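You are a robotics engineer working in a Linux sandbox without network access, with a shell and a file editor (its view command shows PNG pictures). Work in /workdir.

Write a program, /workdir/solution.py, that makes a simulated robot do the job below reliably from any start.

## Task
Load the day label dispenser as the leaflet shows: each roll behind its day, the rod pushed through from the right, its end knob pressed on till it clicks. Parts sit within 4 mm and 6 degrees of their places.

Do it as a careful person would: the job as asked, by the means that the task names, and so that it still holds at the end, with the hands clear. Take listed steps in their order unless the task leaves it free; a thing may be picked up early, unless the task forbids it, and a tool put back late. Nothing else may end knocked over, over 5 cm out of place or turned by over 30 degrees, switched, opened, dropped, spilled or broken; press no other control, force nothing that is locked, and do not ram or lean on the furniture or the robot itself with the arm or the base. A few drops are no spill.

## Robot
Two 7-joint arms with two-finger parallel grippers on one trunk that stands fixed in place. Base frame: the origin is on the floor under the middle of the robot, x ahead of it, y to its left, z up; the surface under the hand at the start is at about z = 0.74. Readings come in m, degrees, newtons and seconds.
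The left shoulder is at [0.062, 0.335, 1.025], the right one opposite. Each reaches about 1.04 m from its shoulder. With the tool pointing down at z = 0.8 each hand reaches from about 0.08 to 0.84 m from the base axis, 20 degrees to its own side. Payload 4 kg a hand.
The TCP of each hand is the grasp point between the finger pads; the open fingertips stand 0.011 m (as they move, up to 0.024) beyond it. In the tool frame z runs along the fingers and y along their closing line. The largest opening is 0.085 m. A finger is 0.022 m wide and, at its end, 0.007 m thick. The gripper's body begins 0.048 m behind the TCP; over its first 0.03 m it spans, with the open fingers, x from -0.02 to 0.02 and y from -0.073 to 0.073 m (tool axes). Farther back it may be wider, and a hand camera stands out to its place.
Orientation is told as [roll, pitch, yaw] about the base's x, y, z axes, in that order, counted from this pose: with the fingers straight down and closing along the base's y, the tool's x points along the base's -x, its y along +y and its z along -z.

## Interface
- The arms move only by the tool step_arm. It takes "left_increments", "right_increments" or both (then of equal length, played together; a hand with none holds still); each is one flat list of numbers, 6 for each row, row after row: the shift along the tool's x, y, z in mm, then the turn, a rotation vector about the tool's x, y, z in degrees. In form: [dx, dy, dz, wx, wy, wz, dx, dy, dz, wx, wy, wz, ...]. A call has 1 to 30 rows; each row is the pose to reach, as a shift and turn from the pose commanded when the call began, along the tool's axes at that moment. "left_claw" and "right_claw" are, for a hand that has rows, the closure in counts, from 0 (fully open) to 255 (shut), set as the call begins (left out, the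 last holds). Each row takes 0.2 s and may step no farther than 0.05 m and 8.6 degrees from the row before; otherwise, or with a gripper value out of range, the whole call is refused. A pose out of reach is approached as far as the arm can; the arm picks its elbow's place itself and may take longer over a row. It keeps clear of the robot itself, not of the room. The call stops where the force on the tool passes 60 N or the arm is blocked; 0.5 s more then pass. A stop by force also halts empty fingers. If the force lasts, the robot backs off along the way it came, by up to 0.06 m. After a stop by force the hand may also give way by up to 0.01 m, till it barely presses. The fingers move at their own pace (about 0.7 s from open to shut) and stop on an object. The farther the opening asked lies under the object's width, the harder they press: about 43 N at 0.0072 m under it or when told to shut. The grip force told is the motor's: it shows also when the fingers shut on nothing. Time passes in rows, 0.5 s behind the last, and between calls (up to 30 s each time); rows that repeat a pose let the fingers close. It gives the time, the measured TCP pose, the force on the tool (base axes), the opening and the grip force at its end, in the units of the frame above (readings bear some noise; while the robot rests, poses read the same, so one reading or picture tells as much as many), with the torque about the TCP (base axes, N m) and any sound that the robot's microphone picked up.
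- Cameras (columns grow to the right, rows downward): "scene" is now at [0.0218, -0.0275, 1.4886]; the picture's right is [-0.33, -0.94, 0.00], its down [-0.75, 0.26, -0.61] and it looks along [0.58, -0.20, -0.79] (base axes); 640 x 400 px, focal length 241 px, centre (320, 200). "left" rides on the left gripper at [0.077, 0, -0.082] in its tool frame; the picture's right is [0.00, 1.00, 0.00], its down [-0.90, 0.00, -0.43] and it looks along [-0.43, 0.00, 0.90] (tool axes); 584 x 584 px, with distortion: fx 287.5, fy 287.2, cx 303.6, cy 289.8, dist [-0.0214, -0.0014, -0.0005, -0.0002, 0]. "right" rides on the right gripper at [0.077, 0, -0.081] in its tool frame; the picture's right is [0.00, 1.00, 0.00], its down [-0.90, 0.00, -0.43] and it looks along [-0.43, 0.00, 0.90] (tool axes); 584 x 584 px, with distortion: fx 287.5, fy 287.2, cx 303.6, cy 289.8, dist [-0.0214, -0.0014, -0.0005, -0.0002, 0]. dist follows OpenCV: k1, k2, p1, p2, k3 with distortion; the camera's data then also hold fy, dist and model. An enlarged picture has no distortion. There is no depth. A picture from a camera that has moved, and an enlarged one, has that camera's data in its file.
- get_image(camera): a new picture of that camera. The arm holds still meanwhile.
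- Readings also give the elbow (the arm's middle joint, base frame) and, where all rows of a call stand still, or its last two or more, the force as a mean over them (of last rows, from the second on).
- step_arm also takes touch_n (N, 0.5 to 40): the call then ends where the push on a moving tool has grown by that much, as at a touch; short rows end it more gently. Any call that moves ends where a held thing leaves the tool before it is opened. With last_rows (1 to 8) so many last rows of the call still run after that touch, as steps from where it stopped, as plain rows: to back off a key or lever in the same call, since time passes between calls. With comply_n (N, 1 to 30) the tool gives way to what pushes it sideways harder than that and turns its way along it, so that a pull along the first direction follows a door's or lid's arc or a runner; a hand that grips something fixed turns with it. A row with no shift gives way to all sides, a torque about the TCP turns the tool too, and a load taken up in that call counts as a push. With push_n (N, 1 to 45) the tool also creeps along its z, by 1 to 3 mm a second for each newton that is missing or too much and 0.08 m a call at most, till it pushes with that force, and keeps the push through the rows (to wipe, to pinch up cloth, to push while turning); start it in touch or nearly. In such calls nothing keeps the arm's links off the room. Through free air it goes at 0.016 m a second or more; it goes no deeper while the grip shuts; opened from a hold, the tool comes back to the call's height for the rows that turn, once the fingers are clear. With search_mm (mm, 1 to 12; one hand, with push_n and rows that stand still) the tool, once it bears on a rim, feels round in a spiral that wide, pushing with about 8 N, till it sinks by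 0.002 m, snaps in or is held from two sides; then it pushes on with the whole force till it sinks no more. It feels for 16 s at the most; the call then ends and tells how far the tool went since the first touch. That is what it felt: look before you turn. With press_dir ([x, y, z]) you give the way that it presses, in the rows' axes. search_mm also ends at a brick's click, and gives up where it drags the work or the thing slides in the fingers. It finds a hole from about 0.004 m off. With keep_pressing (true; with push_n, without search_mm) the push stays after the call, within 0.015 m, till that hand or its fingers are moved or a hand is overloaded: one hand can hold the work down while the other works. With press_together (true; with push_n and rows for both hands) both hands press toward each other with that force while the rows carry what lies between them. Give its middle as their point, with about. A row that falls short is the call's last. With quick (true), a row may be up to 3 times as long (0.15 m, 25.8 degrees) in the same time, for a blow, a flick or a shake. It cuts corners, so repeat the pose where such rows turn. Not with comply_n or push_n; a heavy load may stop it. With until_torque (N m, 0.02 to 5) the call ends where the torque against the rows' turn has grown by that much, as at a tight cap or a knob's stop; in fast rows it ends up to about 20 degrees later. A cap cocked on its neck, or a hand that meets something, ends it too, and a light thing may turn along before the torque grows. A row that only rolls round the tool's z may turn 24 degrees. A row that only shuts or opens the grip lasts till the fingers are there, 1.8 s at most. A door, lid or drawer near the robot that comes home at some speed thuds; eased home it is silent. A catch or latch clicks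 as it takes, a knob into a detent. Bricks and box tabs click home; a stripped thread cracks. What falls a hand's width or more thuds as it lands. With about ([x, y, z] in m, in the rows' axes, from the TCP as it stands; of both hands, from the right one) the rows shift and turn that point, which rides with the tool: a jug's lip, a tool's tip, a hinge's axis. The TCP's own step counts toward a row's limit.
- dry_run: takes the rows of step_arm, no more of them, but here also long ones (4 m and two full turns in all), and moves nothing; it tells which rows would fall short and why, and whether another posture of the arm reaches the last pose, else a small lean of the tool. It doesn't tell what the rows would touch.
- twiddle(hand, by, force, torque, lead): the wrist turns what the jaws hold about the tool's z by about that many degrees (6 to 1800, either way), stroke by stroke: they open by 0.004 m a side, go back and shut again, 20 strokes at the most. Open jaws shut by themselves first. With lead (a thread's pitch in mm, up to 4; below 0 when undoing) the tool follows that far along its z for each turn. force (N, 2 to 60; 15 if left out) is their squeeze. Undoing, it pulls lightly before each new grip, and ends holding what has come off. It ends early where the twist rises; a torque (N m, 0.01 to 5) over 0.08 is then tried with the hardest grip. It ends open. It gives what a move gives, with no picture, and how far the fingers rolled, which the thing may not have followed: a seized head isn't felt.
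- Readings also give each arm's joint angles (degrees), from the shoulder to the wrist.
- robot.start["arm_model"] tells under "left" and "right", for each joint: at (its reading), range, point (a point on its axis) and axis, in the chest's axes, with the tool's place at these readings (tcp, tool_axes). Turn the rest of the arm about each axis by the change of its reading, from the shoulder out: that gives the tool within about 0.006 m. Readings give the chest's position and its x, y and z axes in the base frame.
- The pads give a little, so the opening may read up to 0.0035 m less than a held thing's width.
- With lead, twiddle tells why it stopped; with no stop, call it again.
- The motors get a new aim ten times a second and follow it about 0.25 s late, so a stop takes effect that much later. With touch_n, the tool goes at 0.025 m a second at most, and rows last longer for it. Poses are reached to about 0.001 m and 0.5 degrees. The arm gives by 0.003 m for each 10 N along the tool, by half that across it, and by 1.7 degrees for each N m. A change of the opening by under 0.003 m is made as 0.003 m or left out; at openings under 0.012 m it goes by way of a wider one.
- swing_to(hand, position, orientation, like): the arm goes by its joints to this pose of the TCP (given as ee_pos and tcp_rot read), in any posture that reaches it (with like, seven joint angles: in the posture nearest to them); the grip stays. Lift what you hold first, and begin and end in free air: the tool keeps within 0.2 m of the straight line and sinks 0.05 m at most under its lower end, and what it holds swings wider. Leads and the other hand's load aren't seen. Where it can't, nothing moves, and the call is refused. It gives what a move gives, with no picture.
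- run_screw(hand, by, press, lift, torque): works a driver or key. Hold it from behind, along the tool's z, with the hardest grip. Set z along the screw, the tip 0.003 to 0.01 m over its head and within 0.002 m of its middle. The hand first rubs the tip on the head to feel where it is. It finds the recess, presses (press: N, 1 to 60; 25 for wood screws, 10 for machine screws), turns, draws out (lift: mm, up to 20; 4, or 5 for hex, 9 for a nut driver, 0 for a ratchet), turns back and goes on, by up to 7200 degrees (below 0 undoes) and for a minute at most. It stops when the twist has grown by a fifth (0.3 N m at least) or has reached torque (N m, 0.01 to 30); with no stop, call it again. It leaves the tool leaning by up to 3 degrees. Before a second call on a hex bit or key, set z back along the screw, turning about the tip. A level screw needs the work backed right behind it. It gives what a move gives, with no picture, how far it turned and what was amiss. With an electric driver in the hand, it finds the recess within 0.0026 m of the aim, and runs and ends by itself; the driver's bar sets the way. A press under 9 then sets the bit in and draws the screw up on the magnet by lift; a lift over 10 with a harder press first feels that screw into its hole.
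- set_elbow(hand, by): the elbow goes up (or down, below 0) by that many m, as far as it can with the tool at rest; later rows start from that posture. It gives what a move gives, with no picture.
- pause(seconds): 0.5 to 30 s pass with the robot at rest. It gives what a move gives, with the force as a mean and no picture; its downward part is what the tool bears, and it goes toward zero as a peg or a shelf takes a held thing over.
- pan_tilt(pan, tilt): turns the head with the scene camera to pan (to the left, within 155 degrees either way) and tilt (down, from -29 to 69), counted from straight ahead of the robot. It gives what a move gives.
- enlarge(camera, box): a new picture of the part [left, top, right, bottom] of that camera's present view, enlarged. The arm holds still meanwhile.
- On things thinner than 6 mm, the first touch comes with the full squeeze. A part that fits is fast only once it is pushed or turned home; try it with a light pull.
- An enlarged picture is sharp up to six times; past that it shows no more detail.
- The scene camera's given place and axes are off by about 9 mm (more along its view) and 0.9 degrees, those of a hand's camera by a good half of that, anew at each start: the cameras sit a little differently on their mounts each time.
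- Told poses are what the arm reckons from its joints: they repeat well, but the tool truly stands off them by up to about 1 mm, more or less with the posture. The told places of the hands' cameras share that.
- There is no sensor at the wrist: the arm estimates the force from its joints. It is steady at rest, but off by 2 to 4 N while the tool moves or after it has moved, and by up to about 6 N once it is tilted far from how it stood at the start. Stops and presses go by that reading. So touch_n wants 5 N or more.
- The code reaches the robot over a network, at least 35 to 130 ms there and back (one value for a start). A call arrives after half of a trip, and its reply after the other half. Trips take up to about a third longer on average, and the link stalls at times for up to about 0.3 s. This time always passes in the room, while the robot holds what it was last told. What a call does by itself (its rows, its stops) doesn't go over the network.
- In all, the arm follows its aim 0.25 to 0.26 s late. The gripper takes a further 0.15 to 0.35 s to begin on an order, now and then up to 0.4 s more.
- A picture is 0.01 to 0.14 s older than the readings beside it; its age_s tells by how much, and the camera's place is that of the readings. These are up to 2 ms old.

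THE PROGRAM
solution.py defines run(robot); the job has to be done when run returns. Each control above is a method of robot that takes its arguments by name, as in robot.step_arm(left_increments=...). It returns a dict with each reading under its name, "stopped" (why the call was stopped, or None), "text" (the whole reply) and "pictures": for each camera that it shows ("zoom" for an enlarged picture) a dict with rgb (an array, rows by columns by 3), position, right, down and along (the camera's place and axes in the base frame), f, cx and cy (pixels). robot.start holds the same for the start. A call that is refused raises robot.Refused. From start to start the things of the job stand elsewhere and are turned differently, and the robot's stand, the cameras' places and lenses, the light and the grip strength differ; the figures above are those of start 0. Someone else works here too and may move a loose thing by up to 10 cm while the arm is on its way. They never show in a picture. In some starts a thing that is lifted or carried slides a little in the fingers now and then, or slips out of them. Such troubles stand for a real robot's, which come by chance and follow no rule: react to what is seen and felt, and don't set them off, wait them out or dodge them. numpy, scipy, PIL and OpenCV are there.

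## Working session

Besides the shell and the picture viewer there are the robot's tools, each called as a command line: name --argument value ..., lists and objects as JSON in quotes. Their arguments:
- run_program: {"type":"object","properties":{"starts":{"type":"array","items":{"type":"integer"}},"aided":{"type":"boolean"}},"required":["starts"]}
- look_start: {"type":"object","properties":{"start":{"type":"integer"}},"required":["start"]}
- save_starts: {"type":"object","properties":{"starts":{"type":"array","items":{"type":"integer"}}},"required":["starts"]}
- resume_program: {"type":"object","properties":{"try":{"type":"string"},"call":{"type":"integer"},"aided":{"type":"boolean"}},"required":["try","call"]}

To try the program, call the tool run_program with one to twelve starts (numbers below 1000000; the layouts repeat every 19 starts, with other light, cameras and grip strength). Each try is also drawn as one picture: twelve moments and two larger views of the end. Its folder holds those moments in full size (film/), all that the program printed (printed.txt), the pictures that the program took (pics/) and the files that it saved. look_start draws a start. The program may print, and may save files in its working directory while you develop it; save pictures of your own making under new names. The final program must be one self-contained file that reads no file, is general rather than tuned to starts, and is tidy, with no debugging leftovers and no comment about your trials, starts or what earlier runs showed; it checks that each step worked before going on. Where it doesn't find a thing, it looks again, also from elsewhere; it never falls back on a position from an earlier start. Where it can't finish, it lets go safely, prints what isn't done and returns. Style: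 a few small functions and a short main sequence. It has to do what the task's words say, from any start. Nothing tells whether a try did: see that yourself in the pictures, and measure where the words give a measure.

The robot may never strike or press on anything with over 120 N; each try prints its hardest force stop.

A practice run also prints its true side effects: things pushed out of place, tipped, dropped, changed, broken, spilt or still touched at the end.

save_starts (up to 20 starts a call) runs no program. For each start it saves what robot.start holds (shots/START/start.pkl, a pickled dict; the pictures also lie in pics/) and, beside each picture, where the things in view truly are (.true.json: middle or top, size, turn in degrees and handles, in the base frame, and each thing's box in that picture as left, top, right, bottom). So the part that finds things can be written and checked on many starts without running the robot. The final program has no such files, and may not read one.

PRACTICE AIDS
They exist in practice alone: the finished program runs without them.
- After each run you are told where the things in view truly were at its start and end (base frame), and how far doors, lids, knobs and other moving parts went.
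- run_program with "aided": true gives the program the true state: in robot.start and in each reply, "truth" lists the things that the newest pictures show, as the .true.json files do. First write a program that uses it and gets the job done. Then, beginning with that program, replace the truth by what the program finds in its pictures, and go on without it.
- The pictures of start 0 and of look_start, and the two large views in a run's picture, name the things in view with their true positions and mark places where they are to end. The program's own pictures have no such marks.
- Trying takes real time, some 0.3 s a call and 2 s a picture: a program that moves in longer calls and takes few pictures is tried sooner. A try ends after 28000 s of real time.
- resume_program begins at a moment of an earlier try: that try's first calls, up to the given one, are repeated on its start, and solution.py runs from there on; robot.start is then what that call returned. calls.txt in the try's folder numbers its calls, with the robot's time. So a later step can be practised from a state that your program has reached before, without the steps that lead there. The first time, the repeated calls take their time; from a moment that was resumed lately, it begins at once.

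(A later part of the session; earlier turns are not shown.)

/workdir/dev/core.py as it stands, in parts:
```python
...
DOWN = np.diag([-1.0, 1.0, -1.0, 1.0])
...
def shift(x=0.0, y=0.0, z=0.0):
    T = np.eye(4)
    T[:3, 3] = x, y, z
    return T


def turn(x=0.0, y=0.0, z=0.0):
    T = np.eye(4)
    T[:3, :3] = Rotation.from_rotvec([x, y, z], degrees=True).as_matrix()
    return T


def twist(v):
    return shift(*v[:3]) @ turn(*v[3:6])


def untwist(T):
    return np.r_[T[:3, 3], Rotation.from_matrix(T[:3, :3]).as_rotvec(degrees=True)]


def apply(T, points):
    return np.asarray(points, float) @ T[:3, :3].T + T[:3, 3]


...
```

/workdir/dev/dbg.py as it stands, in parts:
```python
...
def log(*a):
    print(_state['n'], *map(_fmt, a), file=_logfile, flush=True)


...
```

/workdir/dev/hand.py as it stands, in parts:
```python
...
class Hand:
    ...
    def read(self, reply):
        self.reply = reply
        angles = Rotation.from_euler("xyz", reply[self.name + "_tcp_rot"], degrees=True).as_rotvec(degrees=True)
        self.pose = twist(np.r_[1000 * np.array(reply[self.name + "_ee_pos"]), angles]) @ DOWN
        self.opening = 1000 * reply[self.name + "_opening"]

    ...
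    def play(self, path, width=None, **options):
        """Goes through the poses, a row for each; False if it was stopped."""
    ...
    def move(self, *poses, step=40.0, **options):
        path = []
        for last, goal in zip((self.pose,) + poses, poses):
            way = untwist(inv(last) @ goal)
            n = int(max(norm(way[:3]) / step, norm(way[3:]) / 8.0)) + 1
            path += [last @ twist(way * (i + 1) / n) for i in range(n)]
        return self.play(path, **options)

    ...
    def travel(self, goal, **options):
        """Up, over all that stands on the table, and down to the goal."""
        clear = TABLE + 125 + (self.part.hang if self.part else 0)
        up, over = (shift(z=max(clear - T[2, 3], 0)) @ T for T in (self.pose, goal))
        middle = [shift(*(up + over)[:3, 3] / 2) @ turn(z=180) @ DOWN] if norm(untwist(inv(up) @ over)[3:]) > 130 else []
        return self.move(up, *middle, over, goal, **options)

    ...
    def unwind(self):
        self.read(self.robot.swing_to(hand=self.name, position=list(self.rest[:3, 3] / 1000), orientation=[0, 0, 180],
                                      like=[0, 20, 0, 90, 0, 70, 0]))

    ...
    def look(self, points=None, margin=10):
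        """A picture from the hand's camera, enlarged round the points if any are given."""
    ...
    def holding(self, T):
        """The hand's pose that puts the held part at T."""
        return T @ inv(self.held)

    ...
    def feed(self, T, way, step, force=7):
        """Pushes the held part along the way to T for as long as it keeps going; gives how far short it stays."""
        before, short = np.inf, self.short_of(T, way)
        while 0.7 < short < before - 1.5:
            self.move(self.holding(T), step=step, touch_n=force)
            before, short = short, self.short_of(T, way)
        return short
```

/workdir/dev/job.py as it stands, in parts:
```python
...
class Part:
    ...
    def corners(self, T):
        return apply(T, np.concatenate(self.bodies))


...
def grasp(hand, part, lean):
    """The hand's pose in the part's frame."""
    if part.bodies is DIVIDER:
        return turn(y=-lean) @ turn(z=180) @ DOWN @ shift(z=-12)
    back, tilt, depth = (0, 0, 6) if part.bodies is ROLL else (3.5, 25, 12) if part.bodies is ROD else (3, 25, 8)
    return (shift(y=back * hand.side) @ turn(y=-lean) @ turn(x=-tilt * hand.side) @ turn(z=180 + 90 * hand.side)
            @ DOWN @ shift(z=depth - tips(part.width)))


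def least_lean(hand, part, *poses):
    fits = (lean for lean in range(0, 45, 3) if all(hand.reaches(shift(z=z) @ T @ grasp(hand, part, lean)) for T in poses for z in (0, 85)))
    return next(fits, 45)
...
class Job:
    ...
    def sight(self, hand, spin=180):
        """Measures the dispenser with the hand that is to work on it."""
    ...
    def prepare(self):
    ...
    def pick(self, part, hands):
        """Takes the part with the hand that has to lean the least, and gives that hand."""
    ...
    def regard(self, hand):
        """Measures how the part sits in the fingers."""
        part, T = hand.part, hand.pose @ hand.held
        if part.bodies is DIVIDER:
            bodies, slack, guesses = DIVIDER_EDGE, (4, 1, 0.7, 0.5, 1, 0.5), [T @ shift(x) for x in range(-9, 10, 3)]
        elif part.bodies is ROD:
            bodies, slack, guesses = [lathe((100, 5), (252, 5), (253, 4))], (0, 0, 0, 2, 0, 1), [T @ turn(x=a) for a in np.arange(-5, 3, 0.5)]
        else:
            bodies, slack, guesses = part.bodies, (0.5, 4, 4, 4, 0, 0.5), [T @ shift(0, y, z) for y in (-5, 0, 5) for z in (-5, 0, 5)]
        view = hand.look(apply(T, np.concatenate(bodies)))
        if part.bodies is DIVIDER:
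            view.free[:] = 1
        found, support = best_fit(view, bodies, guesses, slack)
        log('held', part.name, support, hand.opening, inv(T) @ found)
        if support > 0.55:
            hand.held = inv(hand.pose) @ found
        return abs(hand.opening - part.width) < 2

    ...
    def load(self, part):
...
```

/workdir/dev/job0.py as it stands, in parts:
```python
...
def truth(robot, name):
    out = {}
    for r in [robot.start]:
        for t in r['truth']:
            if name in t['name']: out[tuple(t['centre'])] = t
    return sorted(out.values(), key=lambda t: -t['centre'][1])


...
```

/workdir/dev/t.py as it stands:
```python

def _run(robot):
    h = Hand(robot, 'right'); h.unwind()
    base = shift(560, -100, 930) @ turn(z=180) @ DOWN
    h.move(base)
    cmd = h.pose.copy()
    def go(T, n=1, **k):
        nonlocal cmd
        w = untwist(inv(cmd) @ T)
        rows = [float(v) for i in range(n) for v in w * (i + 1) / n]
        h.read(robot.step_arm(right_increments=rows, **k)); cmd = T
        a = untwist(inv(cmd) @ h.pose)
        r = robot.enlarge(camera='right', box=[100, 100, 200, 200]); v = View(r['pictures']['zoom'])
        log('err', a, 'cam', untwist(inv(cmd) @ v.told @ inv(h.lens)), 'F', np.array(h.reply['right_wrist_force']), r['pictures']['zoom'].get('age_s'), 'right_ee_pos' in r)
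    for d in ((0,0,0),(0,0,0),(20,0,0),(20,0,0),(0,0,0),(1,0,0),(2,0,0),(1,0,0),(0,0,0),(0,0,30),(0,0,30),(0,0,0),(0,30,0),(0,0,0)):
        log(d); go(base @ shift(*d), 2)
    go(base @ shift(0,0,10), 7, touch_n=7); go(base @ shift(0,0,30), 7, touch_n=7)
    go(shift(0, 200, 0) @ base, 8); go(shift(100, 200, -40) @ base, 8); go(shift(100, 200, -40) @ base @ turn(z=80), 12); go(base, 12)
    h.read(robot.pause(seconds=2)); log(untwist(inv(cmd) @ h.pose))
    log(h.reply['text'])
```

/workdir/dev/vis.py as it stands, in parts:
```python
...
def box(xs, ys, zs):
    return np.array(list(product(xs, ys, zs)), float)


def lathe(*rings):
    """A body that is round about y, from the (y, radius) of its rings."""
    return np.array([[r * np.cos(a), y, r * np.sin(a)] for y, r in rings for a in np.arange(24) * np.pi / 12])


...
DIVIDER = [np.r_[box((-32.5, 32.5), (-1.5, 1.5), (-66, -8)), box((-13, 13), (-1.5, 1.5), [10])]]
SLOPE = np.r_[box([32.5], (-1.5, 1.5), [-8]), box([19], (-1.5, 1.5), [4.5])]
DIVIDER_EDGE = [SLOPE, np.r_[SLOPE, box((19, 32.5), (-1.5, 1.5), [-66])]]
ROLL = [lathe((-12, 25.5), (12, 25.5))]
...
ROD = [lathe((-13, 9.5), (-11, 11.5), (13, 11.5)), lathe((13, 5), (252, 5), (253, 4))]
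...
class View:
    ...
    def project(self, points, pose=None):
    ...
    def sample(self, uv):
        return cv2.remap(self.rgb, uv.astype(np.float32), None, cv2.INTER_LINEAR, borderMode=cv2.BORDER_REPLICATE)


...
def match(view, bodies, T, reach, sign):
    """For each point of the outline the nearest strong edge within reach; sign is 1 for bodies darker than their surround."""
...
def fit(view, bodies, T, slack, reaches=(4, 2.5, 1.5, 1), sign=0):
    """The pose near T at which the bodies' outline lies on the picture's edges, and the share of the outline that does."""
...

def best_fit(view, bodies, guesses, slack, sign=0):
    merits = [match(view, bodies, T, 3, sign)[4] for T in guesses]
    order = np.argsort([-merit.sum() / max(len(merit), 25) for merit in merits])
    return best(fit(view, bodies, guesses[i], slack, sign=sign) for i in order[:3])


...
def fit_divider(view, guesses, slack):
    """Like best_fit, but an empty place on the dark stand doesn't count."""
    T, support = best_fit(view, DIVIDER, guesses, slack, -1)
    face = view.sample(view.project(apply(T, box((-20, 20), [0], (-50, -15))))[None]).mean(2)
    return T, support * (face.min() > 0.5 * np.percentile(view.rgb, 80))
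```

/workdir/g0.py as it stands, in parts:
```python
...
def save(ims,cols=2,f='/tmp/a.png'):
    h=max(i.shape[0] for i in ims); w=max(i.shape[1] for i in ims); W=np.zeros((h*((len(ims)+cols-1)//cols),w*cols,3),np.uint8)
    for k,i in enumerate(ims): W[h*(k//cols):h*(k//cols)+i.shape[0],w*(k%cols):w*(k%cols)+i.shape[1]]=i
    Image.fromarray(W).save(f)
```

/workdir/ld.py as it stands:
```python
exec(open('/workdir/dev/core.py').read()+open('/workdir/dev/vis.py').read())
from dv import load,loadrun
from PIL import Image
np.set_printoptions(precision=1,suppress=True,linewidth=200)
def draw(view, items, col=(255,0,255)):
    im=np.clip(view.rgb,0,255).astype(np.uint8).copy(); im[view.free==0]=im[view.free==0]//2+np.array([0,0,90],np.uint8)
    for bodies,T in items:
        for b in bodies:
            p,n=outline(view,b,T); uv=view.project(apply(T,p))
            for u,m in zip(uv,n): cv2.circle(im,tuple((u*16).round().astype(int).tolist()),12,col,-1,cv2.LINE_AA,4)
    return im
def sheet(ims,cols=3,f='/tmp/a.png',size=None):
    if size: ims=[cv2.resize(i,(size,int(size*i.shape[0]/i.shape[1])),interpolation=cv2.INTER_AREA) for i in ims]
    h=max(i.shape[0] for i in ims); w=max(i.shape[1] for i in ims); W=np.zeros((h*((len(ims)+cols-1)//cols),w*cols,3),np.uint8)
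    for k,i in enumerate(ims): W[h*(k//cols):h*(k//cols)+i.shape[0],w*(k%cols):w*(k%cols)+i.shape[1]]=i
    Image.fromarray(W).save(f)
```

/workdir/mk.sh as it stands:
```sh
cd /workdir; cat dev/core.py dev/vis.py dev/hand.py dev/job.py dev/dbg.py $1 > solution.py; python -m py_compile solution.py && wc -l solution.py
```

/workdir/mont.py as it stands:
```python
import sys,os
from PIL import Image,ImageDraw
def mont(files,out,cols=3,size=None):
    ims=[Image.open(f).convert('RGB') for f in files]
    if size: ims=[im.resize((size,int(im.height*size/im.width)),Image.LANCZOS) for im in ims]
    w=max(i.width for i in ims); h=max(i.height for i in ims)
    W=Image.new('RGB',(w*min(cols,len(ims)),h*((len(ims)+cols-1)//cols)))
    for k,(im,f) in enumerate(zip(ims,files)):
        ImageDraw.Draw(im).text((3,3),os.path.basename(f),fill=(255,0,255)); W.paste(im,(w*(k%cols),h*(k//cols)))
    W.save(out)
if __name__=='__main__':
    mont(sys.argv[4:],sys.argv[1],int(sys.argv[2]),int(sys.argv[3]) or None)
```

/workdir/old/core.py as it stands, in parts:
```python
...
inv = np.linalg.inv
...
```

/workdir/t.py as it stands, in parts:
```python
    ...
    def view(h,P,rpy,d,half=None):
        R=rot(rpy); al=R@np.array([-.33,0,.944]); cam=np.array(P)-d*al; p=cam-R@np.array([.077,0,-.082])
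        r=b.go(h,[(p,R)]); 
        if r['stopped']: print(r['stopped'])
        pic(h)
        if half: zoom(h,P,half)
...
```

```bash
cd /workdir && cat runs/014_start0/log.txt | tail -n +15; ls runs/014_start0/pics | grep png | tail -12 | tr '\n' ' '
```

```text
30 dividers [[[487.3 -529.1 814.1 0.00 0.00 4.7] 0.21] [[474.5 -508.6 814.8 0.00 0.00 3.8] 0.00] [[470.9 -469.4 812.9 0.00 0.00 5.1] 0.00] [[467.0 -426.9 812.9 0.00 0.00 4.8] 0.00] [[463.3 -384.4 813.5 0.00 0.00 4.6] 0.00] [[459.9 -343.9 813.2 0.00 0.00 4.8] 0.79] [[456.1 -301.6 812.6 0.00 0.00 4.8] 1.00]]
32 hover divider right 1.00 [455.6 -300.7 812.5 0.00 0.00 4.9] [-0.49 0.89 -0.14 0.00 0.00 0.08]
35 grip 2.7 [-0.52 -0.69 0.08 0.00 -0.20 0.08]
38 sight right 1.00 [570.8 -41.7 738.6 0.00 0.00 -3.7]
40 held divider 0.94 2.7 [-0.63 0.05 0.19 0.16 -0.19 0.28]
43 lower divider 0.40 0.35 [0.36 -0.78 0.35 -0.04 -0.09 0.03]
47 hover divider right 1.00 [458.5 -342.6 812.8 0.00 0.00 4.9] [-1.30 1.38 -0.41 0.00 0.00 0.12]
50 grip 2.7 [-0.43 0.02 0.66 0.20 0.00 0.11]
53 sight right 1.00 [570.9 -41.6 738.7 0.00 0.00 -3.7]
55 held divider 0.94 2.7 [-0.08 -0.69 0.17 0.41 -0.16 0.26]
60 lower divider 0.40 0.39 [0.73 -0.44 0.39 -0.19 -0.16 -0.16]
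65 dividers [[[474.6 -508.5 815.1 0.00 0.00 3.6] 0.00] [[471.0 -469.5 812.9 0.00 0.00 5.2] 0.00] [[467.0 -427.1 812.8 0.00 0.00 4.8] 0.00] [[465.6 -384.1 814.7 0.00 0.00 5.7] 0.80] [[453.2 -341.0 813.5 0.00 0.00 5.0] 0.00] [[449.7 -298.0 814.0 0.00 0.00 5.2] 0.00] [[465.9 -279.4 814.1 0.00 0.00 5.0] 0.40]]
67 hover divider right 1.00 [461.7 -384.7 812.8 0.00 0.00 4.9] [-3.9 -0.18 -1.9 0.00 0.00 -0.79]
70 grip 2.7 [0.46 -0.06 -0.55 0.10 0.10 -0.18]
73 sight right 1.00 [571.0 -41.8 738.6 0.00 0.00 -3.6]
75 held divider 0.94 2.7 [-0.10 -0.74 0.12 0.31 0.07 0.43]
79 lower divider 0.40 0.53 [-0.12 -0.49 0.53 0.01 -0.03 -0.10]
84 dividers [[[470.2 -520.9 813.0 0.00 0.00 5.3] 0.35] [[474.4 -509.4 814.5 0.00 0.00 4.0] 0.00] [[470.8 -470.0 812.8 0.00 0.00 5.2] 0.00] [[466.8 -427.8 812.1 0.00 0.00 5.0] 0.98] [[456.8 -384.8 814.0 0.00 0.00 5.0] 0.00] [[455.8 -341.2 814.0 0.00 0.00 5.0] 0.00] [[449.2 -299.0 814.1 0.00 0.00 5.0] 0.00]]
86 hover divider right 1.00 [464.6 -426.6 812.5 0.00 0.00 5.0] [-2.1 1.49 0.36 0.00 0.00 -0.03]
89 grip 2.7 [-0.57 -0.30 0.07 0.20 -0.00 -0.01]
92 sight right 1.00 [570.7 -41.8 738.7 0.00 0.00 -3.6]
94 held divider 0.94 2.7 [-0.09 -0.68 0.23 0.35 -1.6 0.43]
97 lower divider 0.40 0.59 [0.03 -0.81 0.59 -0.14 -0.17 0.18]
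102 dividers [[[486.8 -529.3 813.8 0.00 0.00 4.8] 0.21] [[474.4 -508.5 814.9 0.00 0.00 3.6] 0.00] [[470.9 -468.6 814.4 0.00 0.00 4.5] 0.95] [[467.5 -426.7 813.4 0.00 0.00 5.0] 0.00] [[479.2 -392.3 815.4 0.00 0.00 4.9] 0.00] [[453.0 -340.9 813.9 0.00 0.00 5.2] 0.00] [[464.4 -279.3 814.0 0.00 0.00 5.1] 0.42]]
104 hover divider right 0.99 [467.9 -468.1 812.9 0.00 0.00 5.1] [-2.9 0.67 -1.5 0.00 0.00 0.54]
107 grip 2.7 [0.16 -0.12 -0.13 0.00 0.10 -0.43]
110 sight right 1.00 [570.7 -41.8 738.6 0.00 0.00 -3.6]
112 held divider 0.94 2.7 [-0.32 -0.13 0.13 0.21 -0.19 0.61]
115 lower divider 0.40 0.58 [0.00 -0.28 0.58 0.01 0.01 0.03]
120 dividers [[[474.8 -510.4 813.0 0.00 0.00 5.7] 0.69] [[468.1 -469.9 815.0 0.00 0.00 5.5] 0.00] [[462.1 -427.3 813.7 0.00 0.00 5.5] 0.00] [[471.6 -393.2 815.2 0.00 0.00 5.3] 0.00] [[452.1 -341.2 813.8 0.00 0.00 5.6] 0.00] [[449.0 -308.0 814.0 0.00 0.00 5.5] 0.00] [[460.5 -279.8 814.1 0.00 0.00 5.5] 0.42]]
122 hover divider right 1.00 [471.5 -510.3 812.5 0.00 0.00 5.5] [-3.3 0.45 -0.45 0.00 0.00 -0.16]
125 grip 2.7 [0.85 -0.62 0.31 0.30 0.20 0.32]
128 sight right 1.00 [570.8 -41.7 738.5 0.00 0.00 -3.7]
130 held divider 0.94 2.7 [-0.35 0.15 0.19 0.39 -0.04 0.17]
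133 lower divider 0.40 19.8 [0.65 0.42 19.8 -0.21 -0.34 0.06]
135 sight right 1.00 [570.6 -41.7 738.6 0.00 0.00 -3.7]
137 held divider 0.94 2.7 [0.05 -0.34 0.13 0.05 -0.09 0.00]
140 lower divider 1 19.7 [-0.04 0.43 19.7 -0.16 -0.43 0.15]
142 sight right 1.00 [570.9 -41.7 738.6 0.00 0.00 -3.6]
144 held divider 0.95 2.7 [-9.4 0.09 0.60 -0.10 -0.57 -0.57]
147 lower divider -0.50 21.0 [0.66 1.34 21.0 0.25 -0.20 -0.03]
149 sight right 1.00 [570.8 -41.9 738.6 0.00 0.00 -3.6]
151 held divider 0.94 2.7 [-0.83 0.30 0.71 0.02 -1.9 -0.27]
154 lower divider 2 23.1 [-0.01 0.57 23.1 0.06 0.20 -0.22]
156 sight right 1.00 [570.7 -41.7 738.6 0.00 0.00 -3.7]
158 held divider 0.94 2.7 [1.15 0.40 0.62 0.10 -1.5 0.04]
161 lower divider -1.5 24.6 [-0.26 0.34 24.6 -0.15 -0.23 -0.23]
145_zoom.png 147_zoom.png 154_zoom.png 156_zoom.png 162_zoom.png 164_zoom.png 170_zoom.png 172_zoom.png 177_zoom.png 179_zoom.png 185_zoom.png 187_zoom.png 
```

```bash
cd /workdir && python mont.py /tmp/a.png 3 420 runs/014_start0/pics/{156,164,172,179,187,185}_zoom.png; python - <<'E'
import ast
for l in open('/workdir/runs/014_start0/truth.txt'):
    n,r=l.split(' ',1); r=ast.literal_eval(r)
    d=[(tuple(t[1]),t[2],t[3]) for t in r if t[0]=='roll divider']
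    if int(n)>120: print(n,d[-2:])
E
```

```text
122 [((0.569, -0.089, 0.788), -94.0, 0), ((0.472, -0.51, 0.786), -85.0, 0)]
128 [((0.569, -0.089, 0.788), -94.0, 0), ((0.473, -0.034, 0.878), -93.0, 0)]
130 [((0.569, -0.089, 0.788), -94.0, 0), ((0.568, -0.12, 0.816), -94.0, 0)]
135 [((0.569, -0.089, 0.788), -94.0, 0), ((0.476, -0.036, 0.875), -94.0, 1)]
137 [((0.569, -0.089, 0.788), -94.0, 0), ((0.568, -0.118, 0.816), -94.0, 0)]
142 [((0.569, -0.089, 0.788), -94.0, 0), ((0.476, -0.037, 0.874), -94.0, 1)]
144 [((0.569, -0.089, 0.788), -94.0, 0), ((0.568, -0.118, 0.815), -94.0, 0)]
149 [((0.569, -0.089, 0.788), -94.0, 0), ((0.475, -0.035, 0.879), -94.0, 1)]
151 [((0.569, -0.089, 0.788), -94.0, 0), ((0.58, -0.12, 0.816), -94.0, 0)]
156 [((0.569, -0.089, 0.788), -94.0, 0), ((0.475, -0.036, 0.88), -94.0, 1)]
158 [((0.569, -0.089, 0.788), -94.0, 0), ((0.576, -0.119, 0.814), -93.0, 3)]
```

View /tmp/a.png

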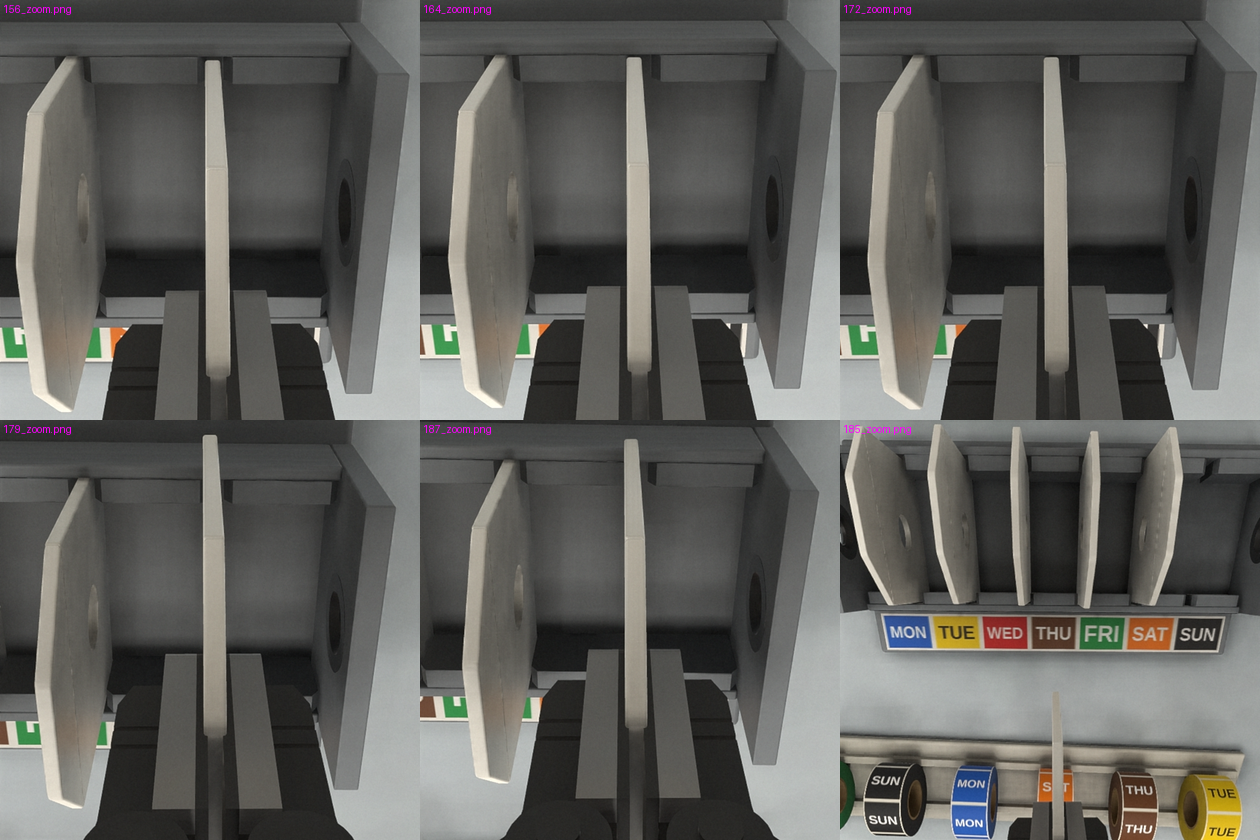

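```bash
cd /workdir && cat > t5.py <<'E'
exec(open('ld.py').read())
mount=twist([-0.87,2.2,7.2,-0.14,0.33,-0.51])
import sys
print(open('runs/014_start0/log.txt').read().split('mount right')[1][:80])
lens=twist([77,0,-81,-20,-20,88.4])
ims=[]
for n in ('051','156','172'):
    p=load(f'runs/014_start0/pics/{n}_zoom'); v=View(p,mount)
    hand=v.told@inv(lens)
    T=hand@inv(turn(z=180)@DOWN@shift(z=-12))
    print(untwist(T), v.size, v.f)
    im=np.clip(v.rgb,0,255).astype(np.uint8).copy()
    for x,z in ((32.5,-66),(32.5,-8),(19,4.5),(13,10),(-13,10)):
        uv=v.project(apply(T,[[x,-4,z],[x,-2,z],[x,2,z],[x,4,z]]))
        for a,b in ((0,1),(2,3)): cv2.line(im,tuple(uv[a].round().astype(int).tolist()),tuple(uv[b].round().astype(int).tolist()),(255,0,255),1)
    c=im.shape[1]//2
    ims.append(im[:,c-70:c+70])
    prof=cv2.blur(v.rgb,(7,3))[:,c].mean(1)
    ims.append(np.ascontiguousarray(cv2.polylines(np.zeros((im.shape[0],260,3),np.uint8),[np.c_[prof,np.arange(len(prof))].astype(np.int32)],False,(255,255,255))))
Image.fromarray(np.hstack(ims)).save('/tmp/a.png')
E
python t5.py
```

```text
 [-1.49 2.4 7.4 -0.07 0.47 -0.45 -1.08 -0.36 -1.8 0.31] 0.60
30 dividers [[[487.Traceback (most recent call last):
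  File "/workdir/t5.py", line 8, in <module>
    p=load(f'runs/014_start0/pics/{n}_zoom'); v=View(p,mount)
  File "/workdir/dv.py", line 8, in load
    d=json.load(open(f+'.json')); d={k:(np.array(v) if isinstance(v,list) else v) for k,v in d.items()}
                ~~~~^^^^^^^^^^^
FileNotFoundError: [Errno 2] No such file or directory: 'runs/014_start0/pics/051_zoom.json'
```

View /tmp/a.png

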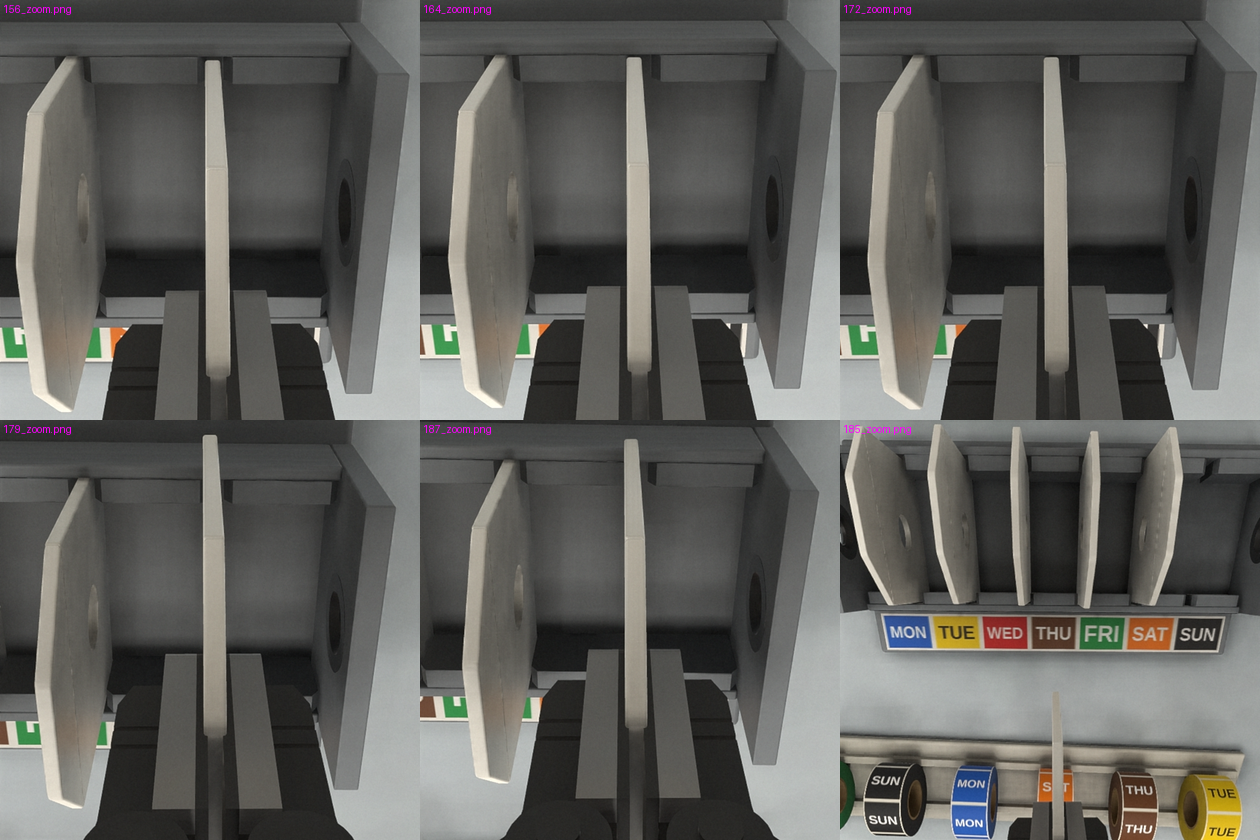

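```bash
cd /workdir && sed -i "s/('051','156','172')/('156','164','172')/; s/\[-0.87,2.2,7.2,-0.14,0.33,-0.51\]/[-1.49,2.4,7.4,-0.07,0.47,-0.45]/" t5.py && python t5.py
```

```text
 [-1.49 2.4 7.4 -0.07 0.47 -0.45 -1.08 -0.36 -1.8 0.31] 0.60
30 dividers [[[487.
[ 567.2 -119.3  842.3    0.1   -0.3   -4.1] [584 584] [1045.3 1045.3]
[ 567.4 -117.9  842.1    0.1   -0.4   -4.4] [584 584] [1038.3 1038.3]
[ 567.2 -117.3  841.4   -0.1   -0.3   -4.2] [584 584] [1038.3 1038.3]
```

View /tmp/a.png

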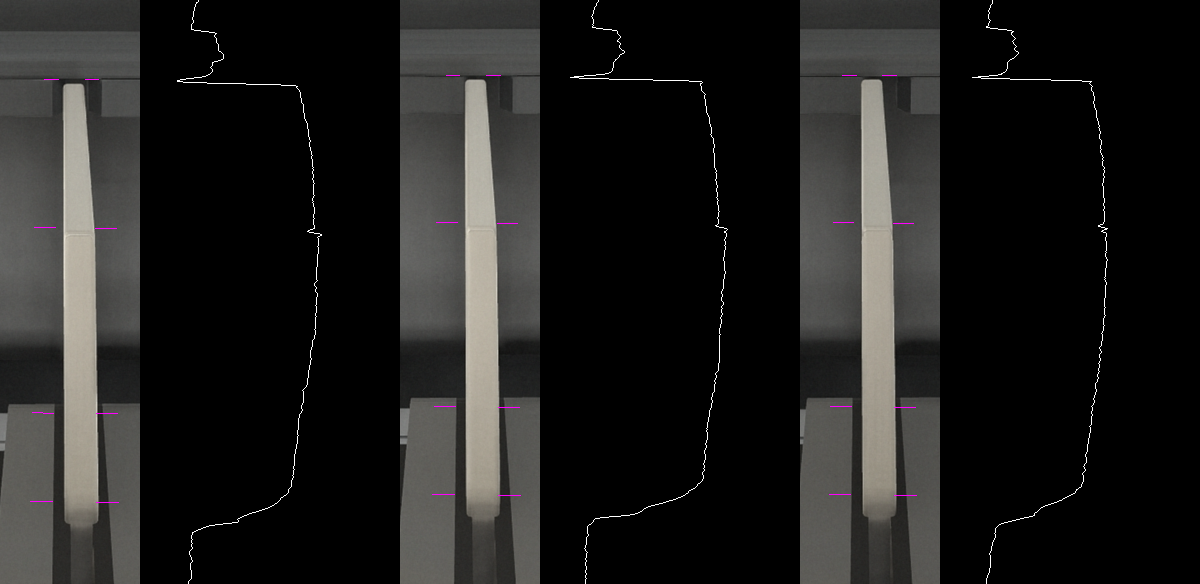

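```bash
cd /workdir && python - <<'E'
s=open('dev/vis.py').read()
old=s[s.index("def best_fit"):s.index("GRID = ")]
new='''def contrast(view, bodies, T, reach, sign):
    merit = match(view, bodies, T, reach, sign)[4]
    return merit.sum() / max(len(merit), 25)


def best_fit(view, bodies, guesses, slack, sign=0):
    starts = sorted(guesses, key=lambda T: -contrast(view, bodies, T, 3, sign))[:3]
    fits = (fit(view, bodies, T, slack, sign=sign) for T in starts)
    return max(fits, key=lambda found: found[1] + contrast(view, bodies, found[0], 1, sign))


'''
s=s.replace(old,new)
s=s.replace('''DIVIDER_EDGE = [SLOPE, np.r_[SLOPE, box((19, 32.5), (-1.5, 1.5), [-66])]]''','''DIVIDER_EDGE = [box([32.5], (-1.5, 1.5), (-66, -8))]''')
s=s.replace('''SLOPE = np.r_[box([32.5], (-1.5, 1.5), [-8]), box([19], (-1.5, 1.5), [4.5])]\n''','')
s=s.replace('''box((-20, 20), [0], (-50, -15))))[None]).mean(2)
    return T, support * (face.min() > 0.5 * np.percentile(view.rgb, 80))''','''box((-20, 20), [0], (-55, -45))))[None]).mean(2)
    log('face', face[0] / np.percentile(view.rgb, 80))
    return T, support * (np.median(face) > 0.42 * np.percentile(view.rgb, 80))


def fit_held_divider(view, T):
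    """The camera sees a held divider edge-on: its sides, and its lower corner against the dark dispenser."""
    T, support = fit(view, DIVIDER_EDGE, T, (0, 1, 0, 0.5, 0, 0), sign=-1)
    slides = np.arange(-15, 15, 0.1)
    level = view.sample(view.project(apply(T, box(32.3 + slides, [0], [-66])))[None])[0].mean(1)
    return T @ shift(slides[gaussian_filter1d(level, 2, order=1).argmin()]), support''')
open('dev/vis.py','w').write(s)
s=open('dev/job.py').read()
old=s[s.index("        if part.bodies is DIVIDER:\n            bodies, slack, guesses = DIVIDER_EDGE"):s.index("        log('held'")]
new='''        if part.bodies is DIVIDER:
            found, support = fit_held_divider(hand.look(apply(T, DIVIDER_EDGE[0]), 20), T)
        elif part.bodies is ROD:
            shaft = [lathe((100, 5), (252, 5), (253, 4))]
            found, support = best_fit(hand.look(apply(T, shaft[0])), shaft, [T @ turn(x=a) for a in np.arange(-5, 3, 0.5)], (0, 0, 0, 2, 0, 1))
        else:
            guesses = [T @ shift(0, y, z) for y in (-5, 0, 5) for z in (-5, 0, 5)]
            found, support = best_fit(hand.look(part.corners(T)), part.bodies, guesses, (0.5, 4, 4, 4, 0, 0.5))
'''
s=s.replace(old,new)
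open('dev/job.py','w').write(s)
open('dev/t.py','w').write('''
def _run(robot):
    job = Job(robot)
    job.hands = (job.right,)
    job.left.unwind()
    job.prepare()
    part = job.dividers[2]
    job.waiting = job.waiting[2:]
    hand = job.pick(part, job.hands)
    for dx, dy, kw in ((2, -0.5, {}), (-2, -0.5, {}), (0, 1.5, {}), (0, -2.5, {}), (2, 1.5, {}), (-3, -2, {}), (0, 3, {}), (2, -.5, None), (-2, 1, None)):
        job.sight(hand)
        seat = job.base @ part.seat
        hand.travel(hand.holding(shift(z=28) @ seat))
        job.regard(hand)
        aim = seat @ shift(dx, dy)
        hand.move(hand.holding(shift(z=25) @ aim))
        short = hand.feed(shift(z=17) @ aim, np.array([0, 0, -1.0]), 1.5)
        log('try', dx, dy, short, inv(seat) @ hand.pose @ hand.held, np.array(hand.reply['right_wrist_force']))
        t0 = hand.reply['clock']
        if kw is None:
            hand.play([hand.pose] * 2, push_n=5, search_mm=5)
        else:
            hand.play([hand.pose] * 2, push_n=8, search_mm=3)
        log('searched', hand.reply['clock'] - t0, inv(seat) @ hand.pose @ hand.held, np.array(hand.reply['right_wrist_force']), hand.reply['text'].split('clock')[0][:400], hand.reply['text'].split('head pan')[-1][15:400])
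        hand.look(apply(seat, DIVIDER[0]))
        hand.move(shift(z=30) @ hand.pose, step=8)
''')
E
sh mk.sh dev/t.py
```

```text
800 solution.py
```

run_program --starts '[0]' --aided true

```text
start 0: the program ran to its end; ended at 224 s after 113 calls; force stops 0; side effects: day divider1 is still touched; picture: runs/015_start0/film.png
truly, at the start (base frame, m): label dispenser middle [0.562, -0.042, 0.768], turned -94.0 degrees; roll divider middle [0.457, -0.3, 0.786], turned -86.0 degrees; roll divider middle [0.46, -0.342, 0.786], turned -86.0 degrees; roll divider middle [0.463, -0.384, 0.786], turned -86.0 degrees; roll divider middle [0.466, -0.426, 0.786], turned -86.0 degrees; roll divider middle [0.469, -0.468, 0.786], turned -86.0 degrees; roll divider middle [0.472, -0.51, 0.786], turned -86.0 degrees; monday label roll middle [0.412, 0.025, 0.773], turned -88.0 degrees; tuesday label roll middle [0.393, -0.142, 0.773], turned -88.0 degrees; wednesday label roll middle [0.432, 0.192, 0.773], turned -88.0 degrees; thursday label roll middle [0.399, -0.086, 0.773], turned -88.0 degrees; friday label roll middle [0.425, 0.136, 0.773], turned -88.0 degrees; saturday label roll middle [0.406, -0.031, 0.773], turned -88.0 degrees; sunday label roll middle [0.419, 0.08, 0.773], turned -88.0 degrees; dispenser rod middle [0.719, -0.187, 0.767], turned -172.0 degrees; end knob middle [0.676, 0.178, 0.76], turned -26.0 degrees
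truly, at the end (base frame, m): label dispenser middle [0.562, -0.042, 0.768], turned -94.0 degrees; roll divider middle [0.571, -0.027, 0.821], turned -95.0 degrees; roll divider middle [0.46, -0.342, 0.786], turned -86.0 degrees; roll divider middle [0.463, -0.384, 0.786], turned -86.0 degrees; roll divider middle [0.466, -0.426, 0.786], turned -86.0 degrees; roll divider middle [0.469, -0.468, 0.786], turned -86.0 degrees; monday label roll middle [0.412, 0.025, 0.773], turned -88.0 degrees; tuesday label roll middle [0.393, -0.142, 0.773], turned -88.0 degrees; wednesday label roll middle [0.432, 0.192, 0.773], turned -88.0 degrees; thursday label roll middle [0.399, -0.086, 0.773], turned -88.0 degrees; friday label roll middle [0.425, 0.136, 0.773], turned -88.0 degrees; saturday label roll middle [0.406, -0.031, 0.773], turned -88.0 degrees; sunday label roll middle [0.419, 0.08, 0.773], turned -88.0 degrees; dispenser rod middle [0.719, -0.187, 0.767], turned -172.0 degrees; end knob middle [0.676, 0.178, 0.76], turned -26.0 degrees; roll rest middle [0.412, 0.025, 0.746], turned -97.0 degrees
```

```bash
cd /workdir && cat runs/015_start0/log.txt | tail -n +8 | grep -v sight | cut -c1-500; python - <<'E'
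import ast
for l in open('/workdir/runs/015_start0/truth.txt'):
    n,r=l.split(' ',1); r=ast.literal_eval(r)
    d=[(tuple(t[1]),t[2],t[3]) for t in r if t[0]=='roll divider' and t[1][0]>0.55]
    if d: print(n,d, end='; ')
E
```

```text
17 face [0.74 0.78 0.83 0.87]
17 face [0.38 0.57 0.29 0.52]
17 face [0.39 0.59 0.33 0.53]
17 face [0.42 0.60 0.36 0.53]
17 face [0.45 0.58 0.38 0.51]
17 face [0.57 0.75 0.50 0.66]
17 face [1.00 1.06 0.88 0.90]
17 dividers [[[485.3 -529.0 814.0 0.00 0.00 4.7] 0.21] [[472.6 -509.7 813.5 0.00 0.00 4.6] 0.63] [[469.3 -469.2 812.8 0.00 0.00 4.8] 0.82] [[465.6 -426.6 812.9 0.00 0.00 4.5] 0.83] [[462.2 -384.0 813.6 0.00 0.00 4.3] 0.82] [[459.1 -343.4 813.6 0.00 0.00 4.5] 0.79] [[455.5 -301.0 813.0 0.00 0.00 4.6] 1.00]]
19 face [0.97 0.97 0.91 0.92]
19 hover divider right 1.00 [455.5 -300.3 812.7 0.00 0.00 4.5] [-0.01 0.79 -0.30 0.00 0.00 -0.03]
22 grip 2.7 [0.22 0.16 -0.58 -0.10 0.20 0.34]
27 held divider 0.97 2.7 [0.30 -0.47 0.00 0.05 0.00 0.00]
30 try 2 -0.50 2.4 [2.7 -0.18 19.4 -0.05 -0.50 0.17] [0.00 -1.5 6.5]
31 searched 16.8 [3.8 -0.16 19.1 0.16 -0.20 0.87] [-0.70 0.60 5.8]   52.4]
37 held divider 0.92 2.7 [0.50 -0.35 -0.00 -0.11 0.00 0.00]
40 try -2 -0.50 3.2 [-2.0 -0.02 20.2 -0.05 -0.10 -0.12] [-1.10 -2.3 9.3]
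41 STOP step_arm stopped in row 2 (right hand): it sank and bears again, or is held from two sides; the commanded pose is now the measured one
41 searched 6.1 [-1.9 -2.9 1.6 1.9 -2.8 -0.16] [-0.60 -0.70 -0.30]   52.4]
stopped in row 2 (right hand): it sank and bears again, or is held from two sides; the commanded pose is now the measured one
47 held divider 0.98 2.7 [0.30 0.17 -0.00 0.14 -0.00 0.00]
50 try 0 1.5 2.9 [0.69 2.0 19.9 0.29 -0.10 0.06] [1.30 -1.6 7.1]
51 STOP step_arm stopped in row 2 (right hand): it sank and bears again, or is held from two sides; the commanded pose is now the measured one
51 searched 7.8 [-3.2 0.18 2.1 -0.94 -4.0 -0.28] [0.00 -2.4 -1.6]   52.4]
stopped in row 2 (right hand): it sank and bears again, or is held from two sides; the commanded pose is now the measured one
57 held divider 0.86 2.7 [-0.60 -0.11 0.00 -0.09 -0.00 0.00]
60 try 0 -2.5 0.80 [0.01 -2.0 17.8 0.20 0.20 -0.01] [-0.10 1.6 0.50]
61 searched 18.6 [2.0 0.88 -0.56 -2.3 0.60 0.70] [-5.9 0.50 6.7]   52.4]
67 held divider 1.00 2.7 [0.20 -0.15 0.00 0.05 -0.00 -0.00]
70 try 2 1.5 2.3 [2.0 1.37 19.3 -0.15 -0.30 0.06] [-1.30 -2.9 4.9]
71 STOP step_arm stopped in row 2 (right hand): it sank and bears again, or is held from two sides; the commanded pose is now the measured one
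71 searched 7.8 [-0.12 -0.09 -0.25 -0.24 0.80 -0.14] [0.30 -1.6 0.90]   52.4]
stopped in row 2 (right hand): it sank and bears again, or is held from two sides; the commanded pose is now the measured one
77 held divider 0.91 2.7 [-0.10 0.09 0.00 0.00 -0.00 -0.00]
80 try -3 -2 2.9 [-2.5 -2.0 19.9 -0.14 -0.20 -0.13] [-0.50 -2.0 7.5]
81 STOP step_arm stopped in row 2 (right hand): it sank and bears again, or is held from two sides; the commanded pose is now the measured one
81 searched 6.3 [-0.99 -3.7 0.66 2.8 -2.2 -0.26] [0.60 -0.70 -0.20]   52.4]
stopped in row 2 (right hand): it sank and bears again, or is held from two sides; the commanded pose is now the measured one
87 held divider 0.91 2.7 [-0.20 -0.16 0.00 0.00 0.00 0.00]
90 try 0 3 2.5 [0.42 2.9 19.5 -0.13 0.30 -0.36] [-0.60 -2.6 5.0]
91 STOP step_arm stopped in row 2 (right hand): it sank and bears again, or is held from two sides; the commanded pose is now the measured one
91 searched 8.2 [-3.1 1.02 1.6 -1.8 -3.6 -0.02] [0.10 -1.9 -0.50]   52.4]
stopped in row 2 (right hand): it sank and bears again, or is held from two sides; the commanded pose is now the measured one
97 held divider 0.91 2.7 [0.10 0.28 0.00 0.01 0.00 -0.00]
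100 try 2 -0.50 2.0 [2.7 -0.18 19.0 -0.03 -0.10 -0.02] [0.80 -1.00 3.9]
101 STOP step_arm stopped in row 2 (right hand): it sank and bears again, or is held from two sides; the commanded pose is now the measured one
101 searched 5.7 [-0.16 -0.47 -0.10 -0.52 0.91 -0.52] [1.40 -0.70 0.70]   52.4]
stopped in row 2 (right hand): it sank and bears again, or is held from two sides; the commanded pose is now the measured one
107 held divider 0.91 2.7 [0.00 -0.12 0.00 -0.04 -0.00 0.00]
110 try -2 1 2.7 [-1.7 1.08 19.7 -0.06 -0.20 -0.13] [0.80 -0.80 7.4]
111 STOP step_arm stopped in row 2 (right hand): it sank and bears again, or is held from two sides; the commanded pose is now the measured one
111 searched 7.9 [-4.5 -1.7 2.3 0.89 -4.8 -0.39] [0.40 -2.1 -0.60]   52.4]
stopped in row 2 (right hand): it sank and bears again, or is held from two sides; the commanded pose is now the measured one
27 [((0.573, -0.028, 0.816), -95.0, 0)]; 32 [((0.577, -0.027, 0.807), -93.0, 1)]; 37 [((0.573, -0.027, 0.817), -95.0, 1)]; 42 [((0.572, -0.028, 0.79), -95.0, 4)]; 47 [((0.573, -0.026, 0.817), -94.0, 0)]; 52 [((0.571, -0.026, 0.791), -95.0, 5)]; 57 [((0.572, -0.027, 0.816), -94.0, 1)]; 62 [((0.574, -0.026, 0.788), -94.0, 2)]; 67 [((0.573, -0.027, 0.817), -94.0, 0)]; 72 [((0.572, -0.026, 0.788), -94.0, 1)]; 77 [((0.572, -0.026, 0.817), -95.0, 1)]; 82 [((0.572, -0.028, 0.789), -94.0, 4)]; 87 [((0.573, -0.026, 0.816), -94.0, 1)]; 92 [((0.571, -0.026, 0.79), -94.0, 5)]; 97 [((0.573, -0.026, 0.817), -94.0, 1)]; 102 [((0.572, -0.027, 0.788), -95.0, 1)]; 107 [((0.574, -0.026, 0.816), -94.0, 1)]; 112 [((0.571, -0.027, 0.791), -95.0, 5)]; 
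```

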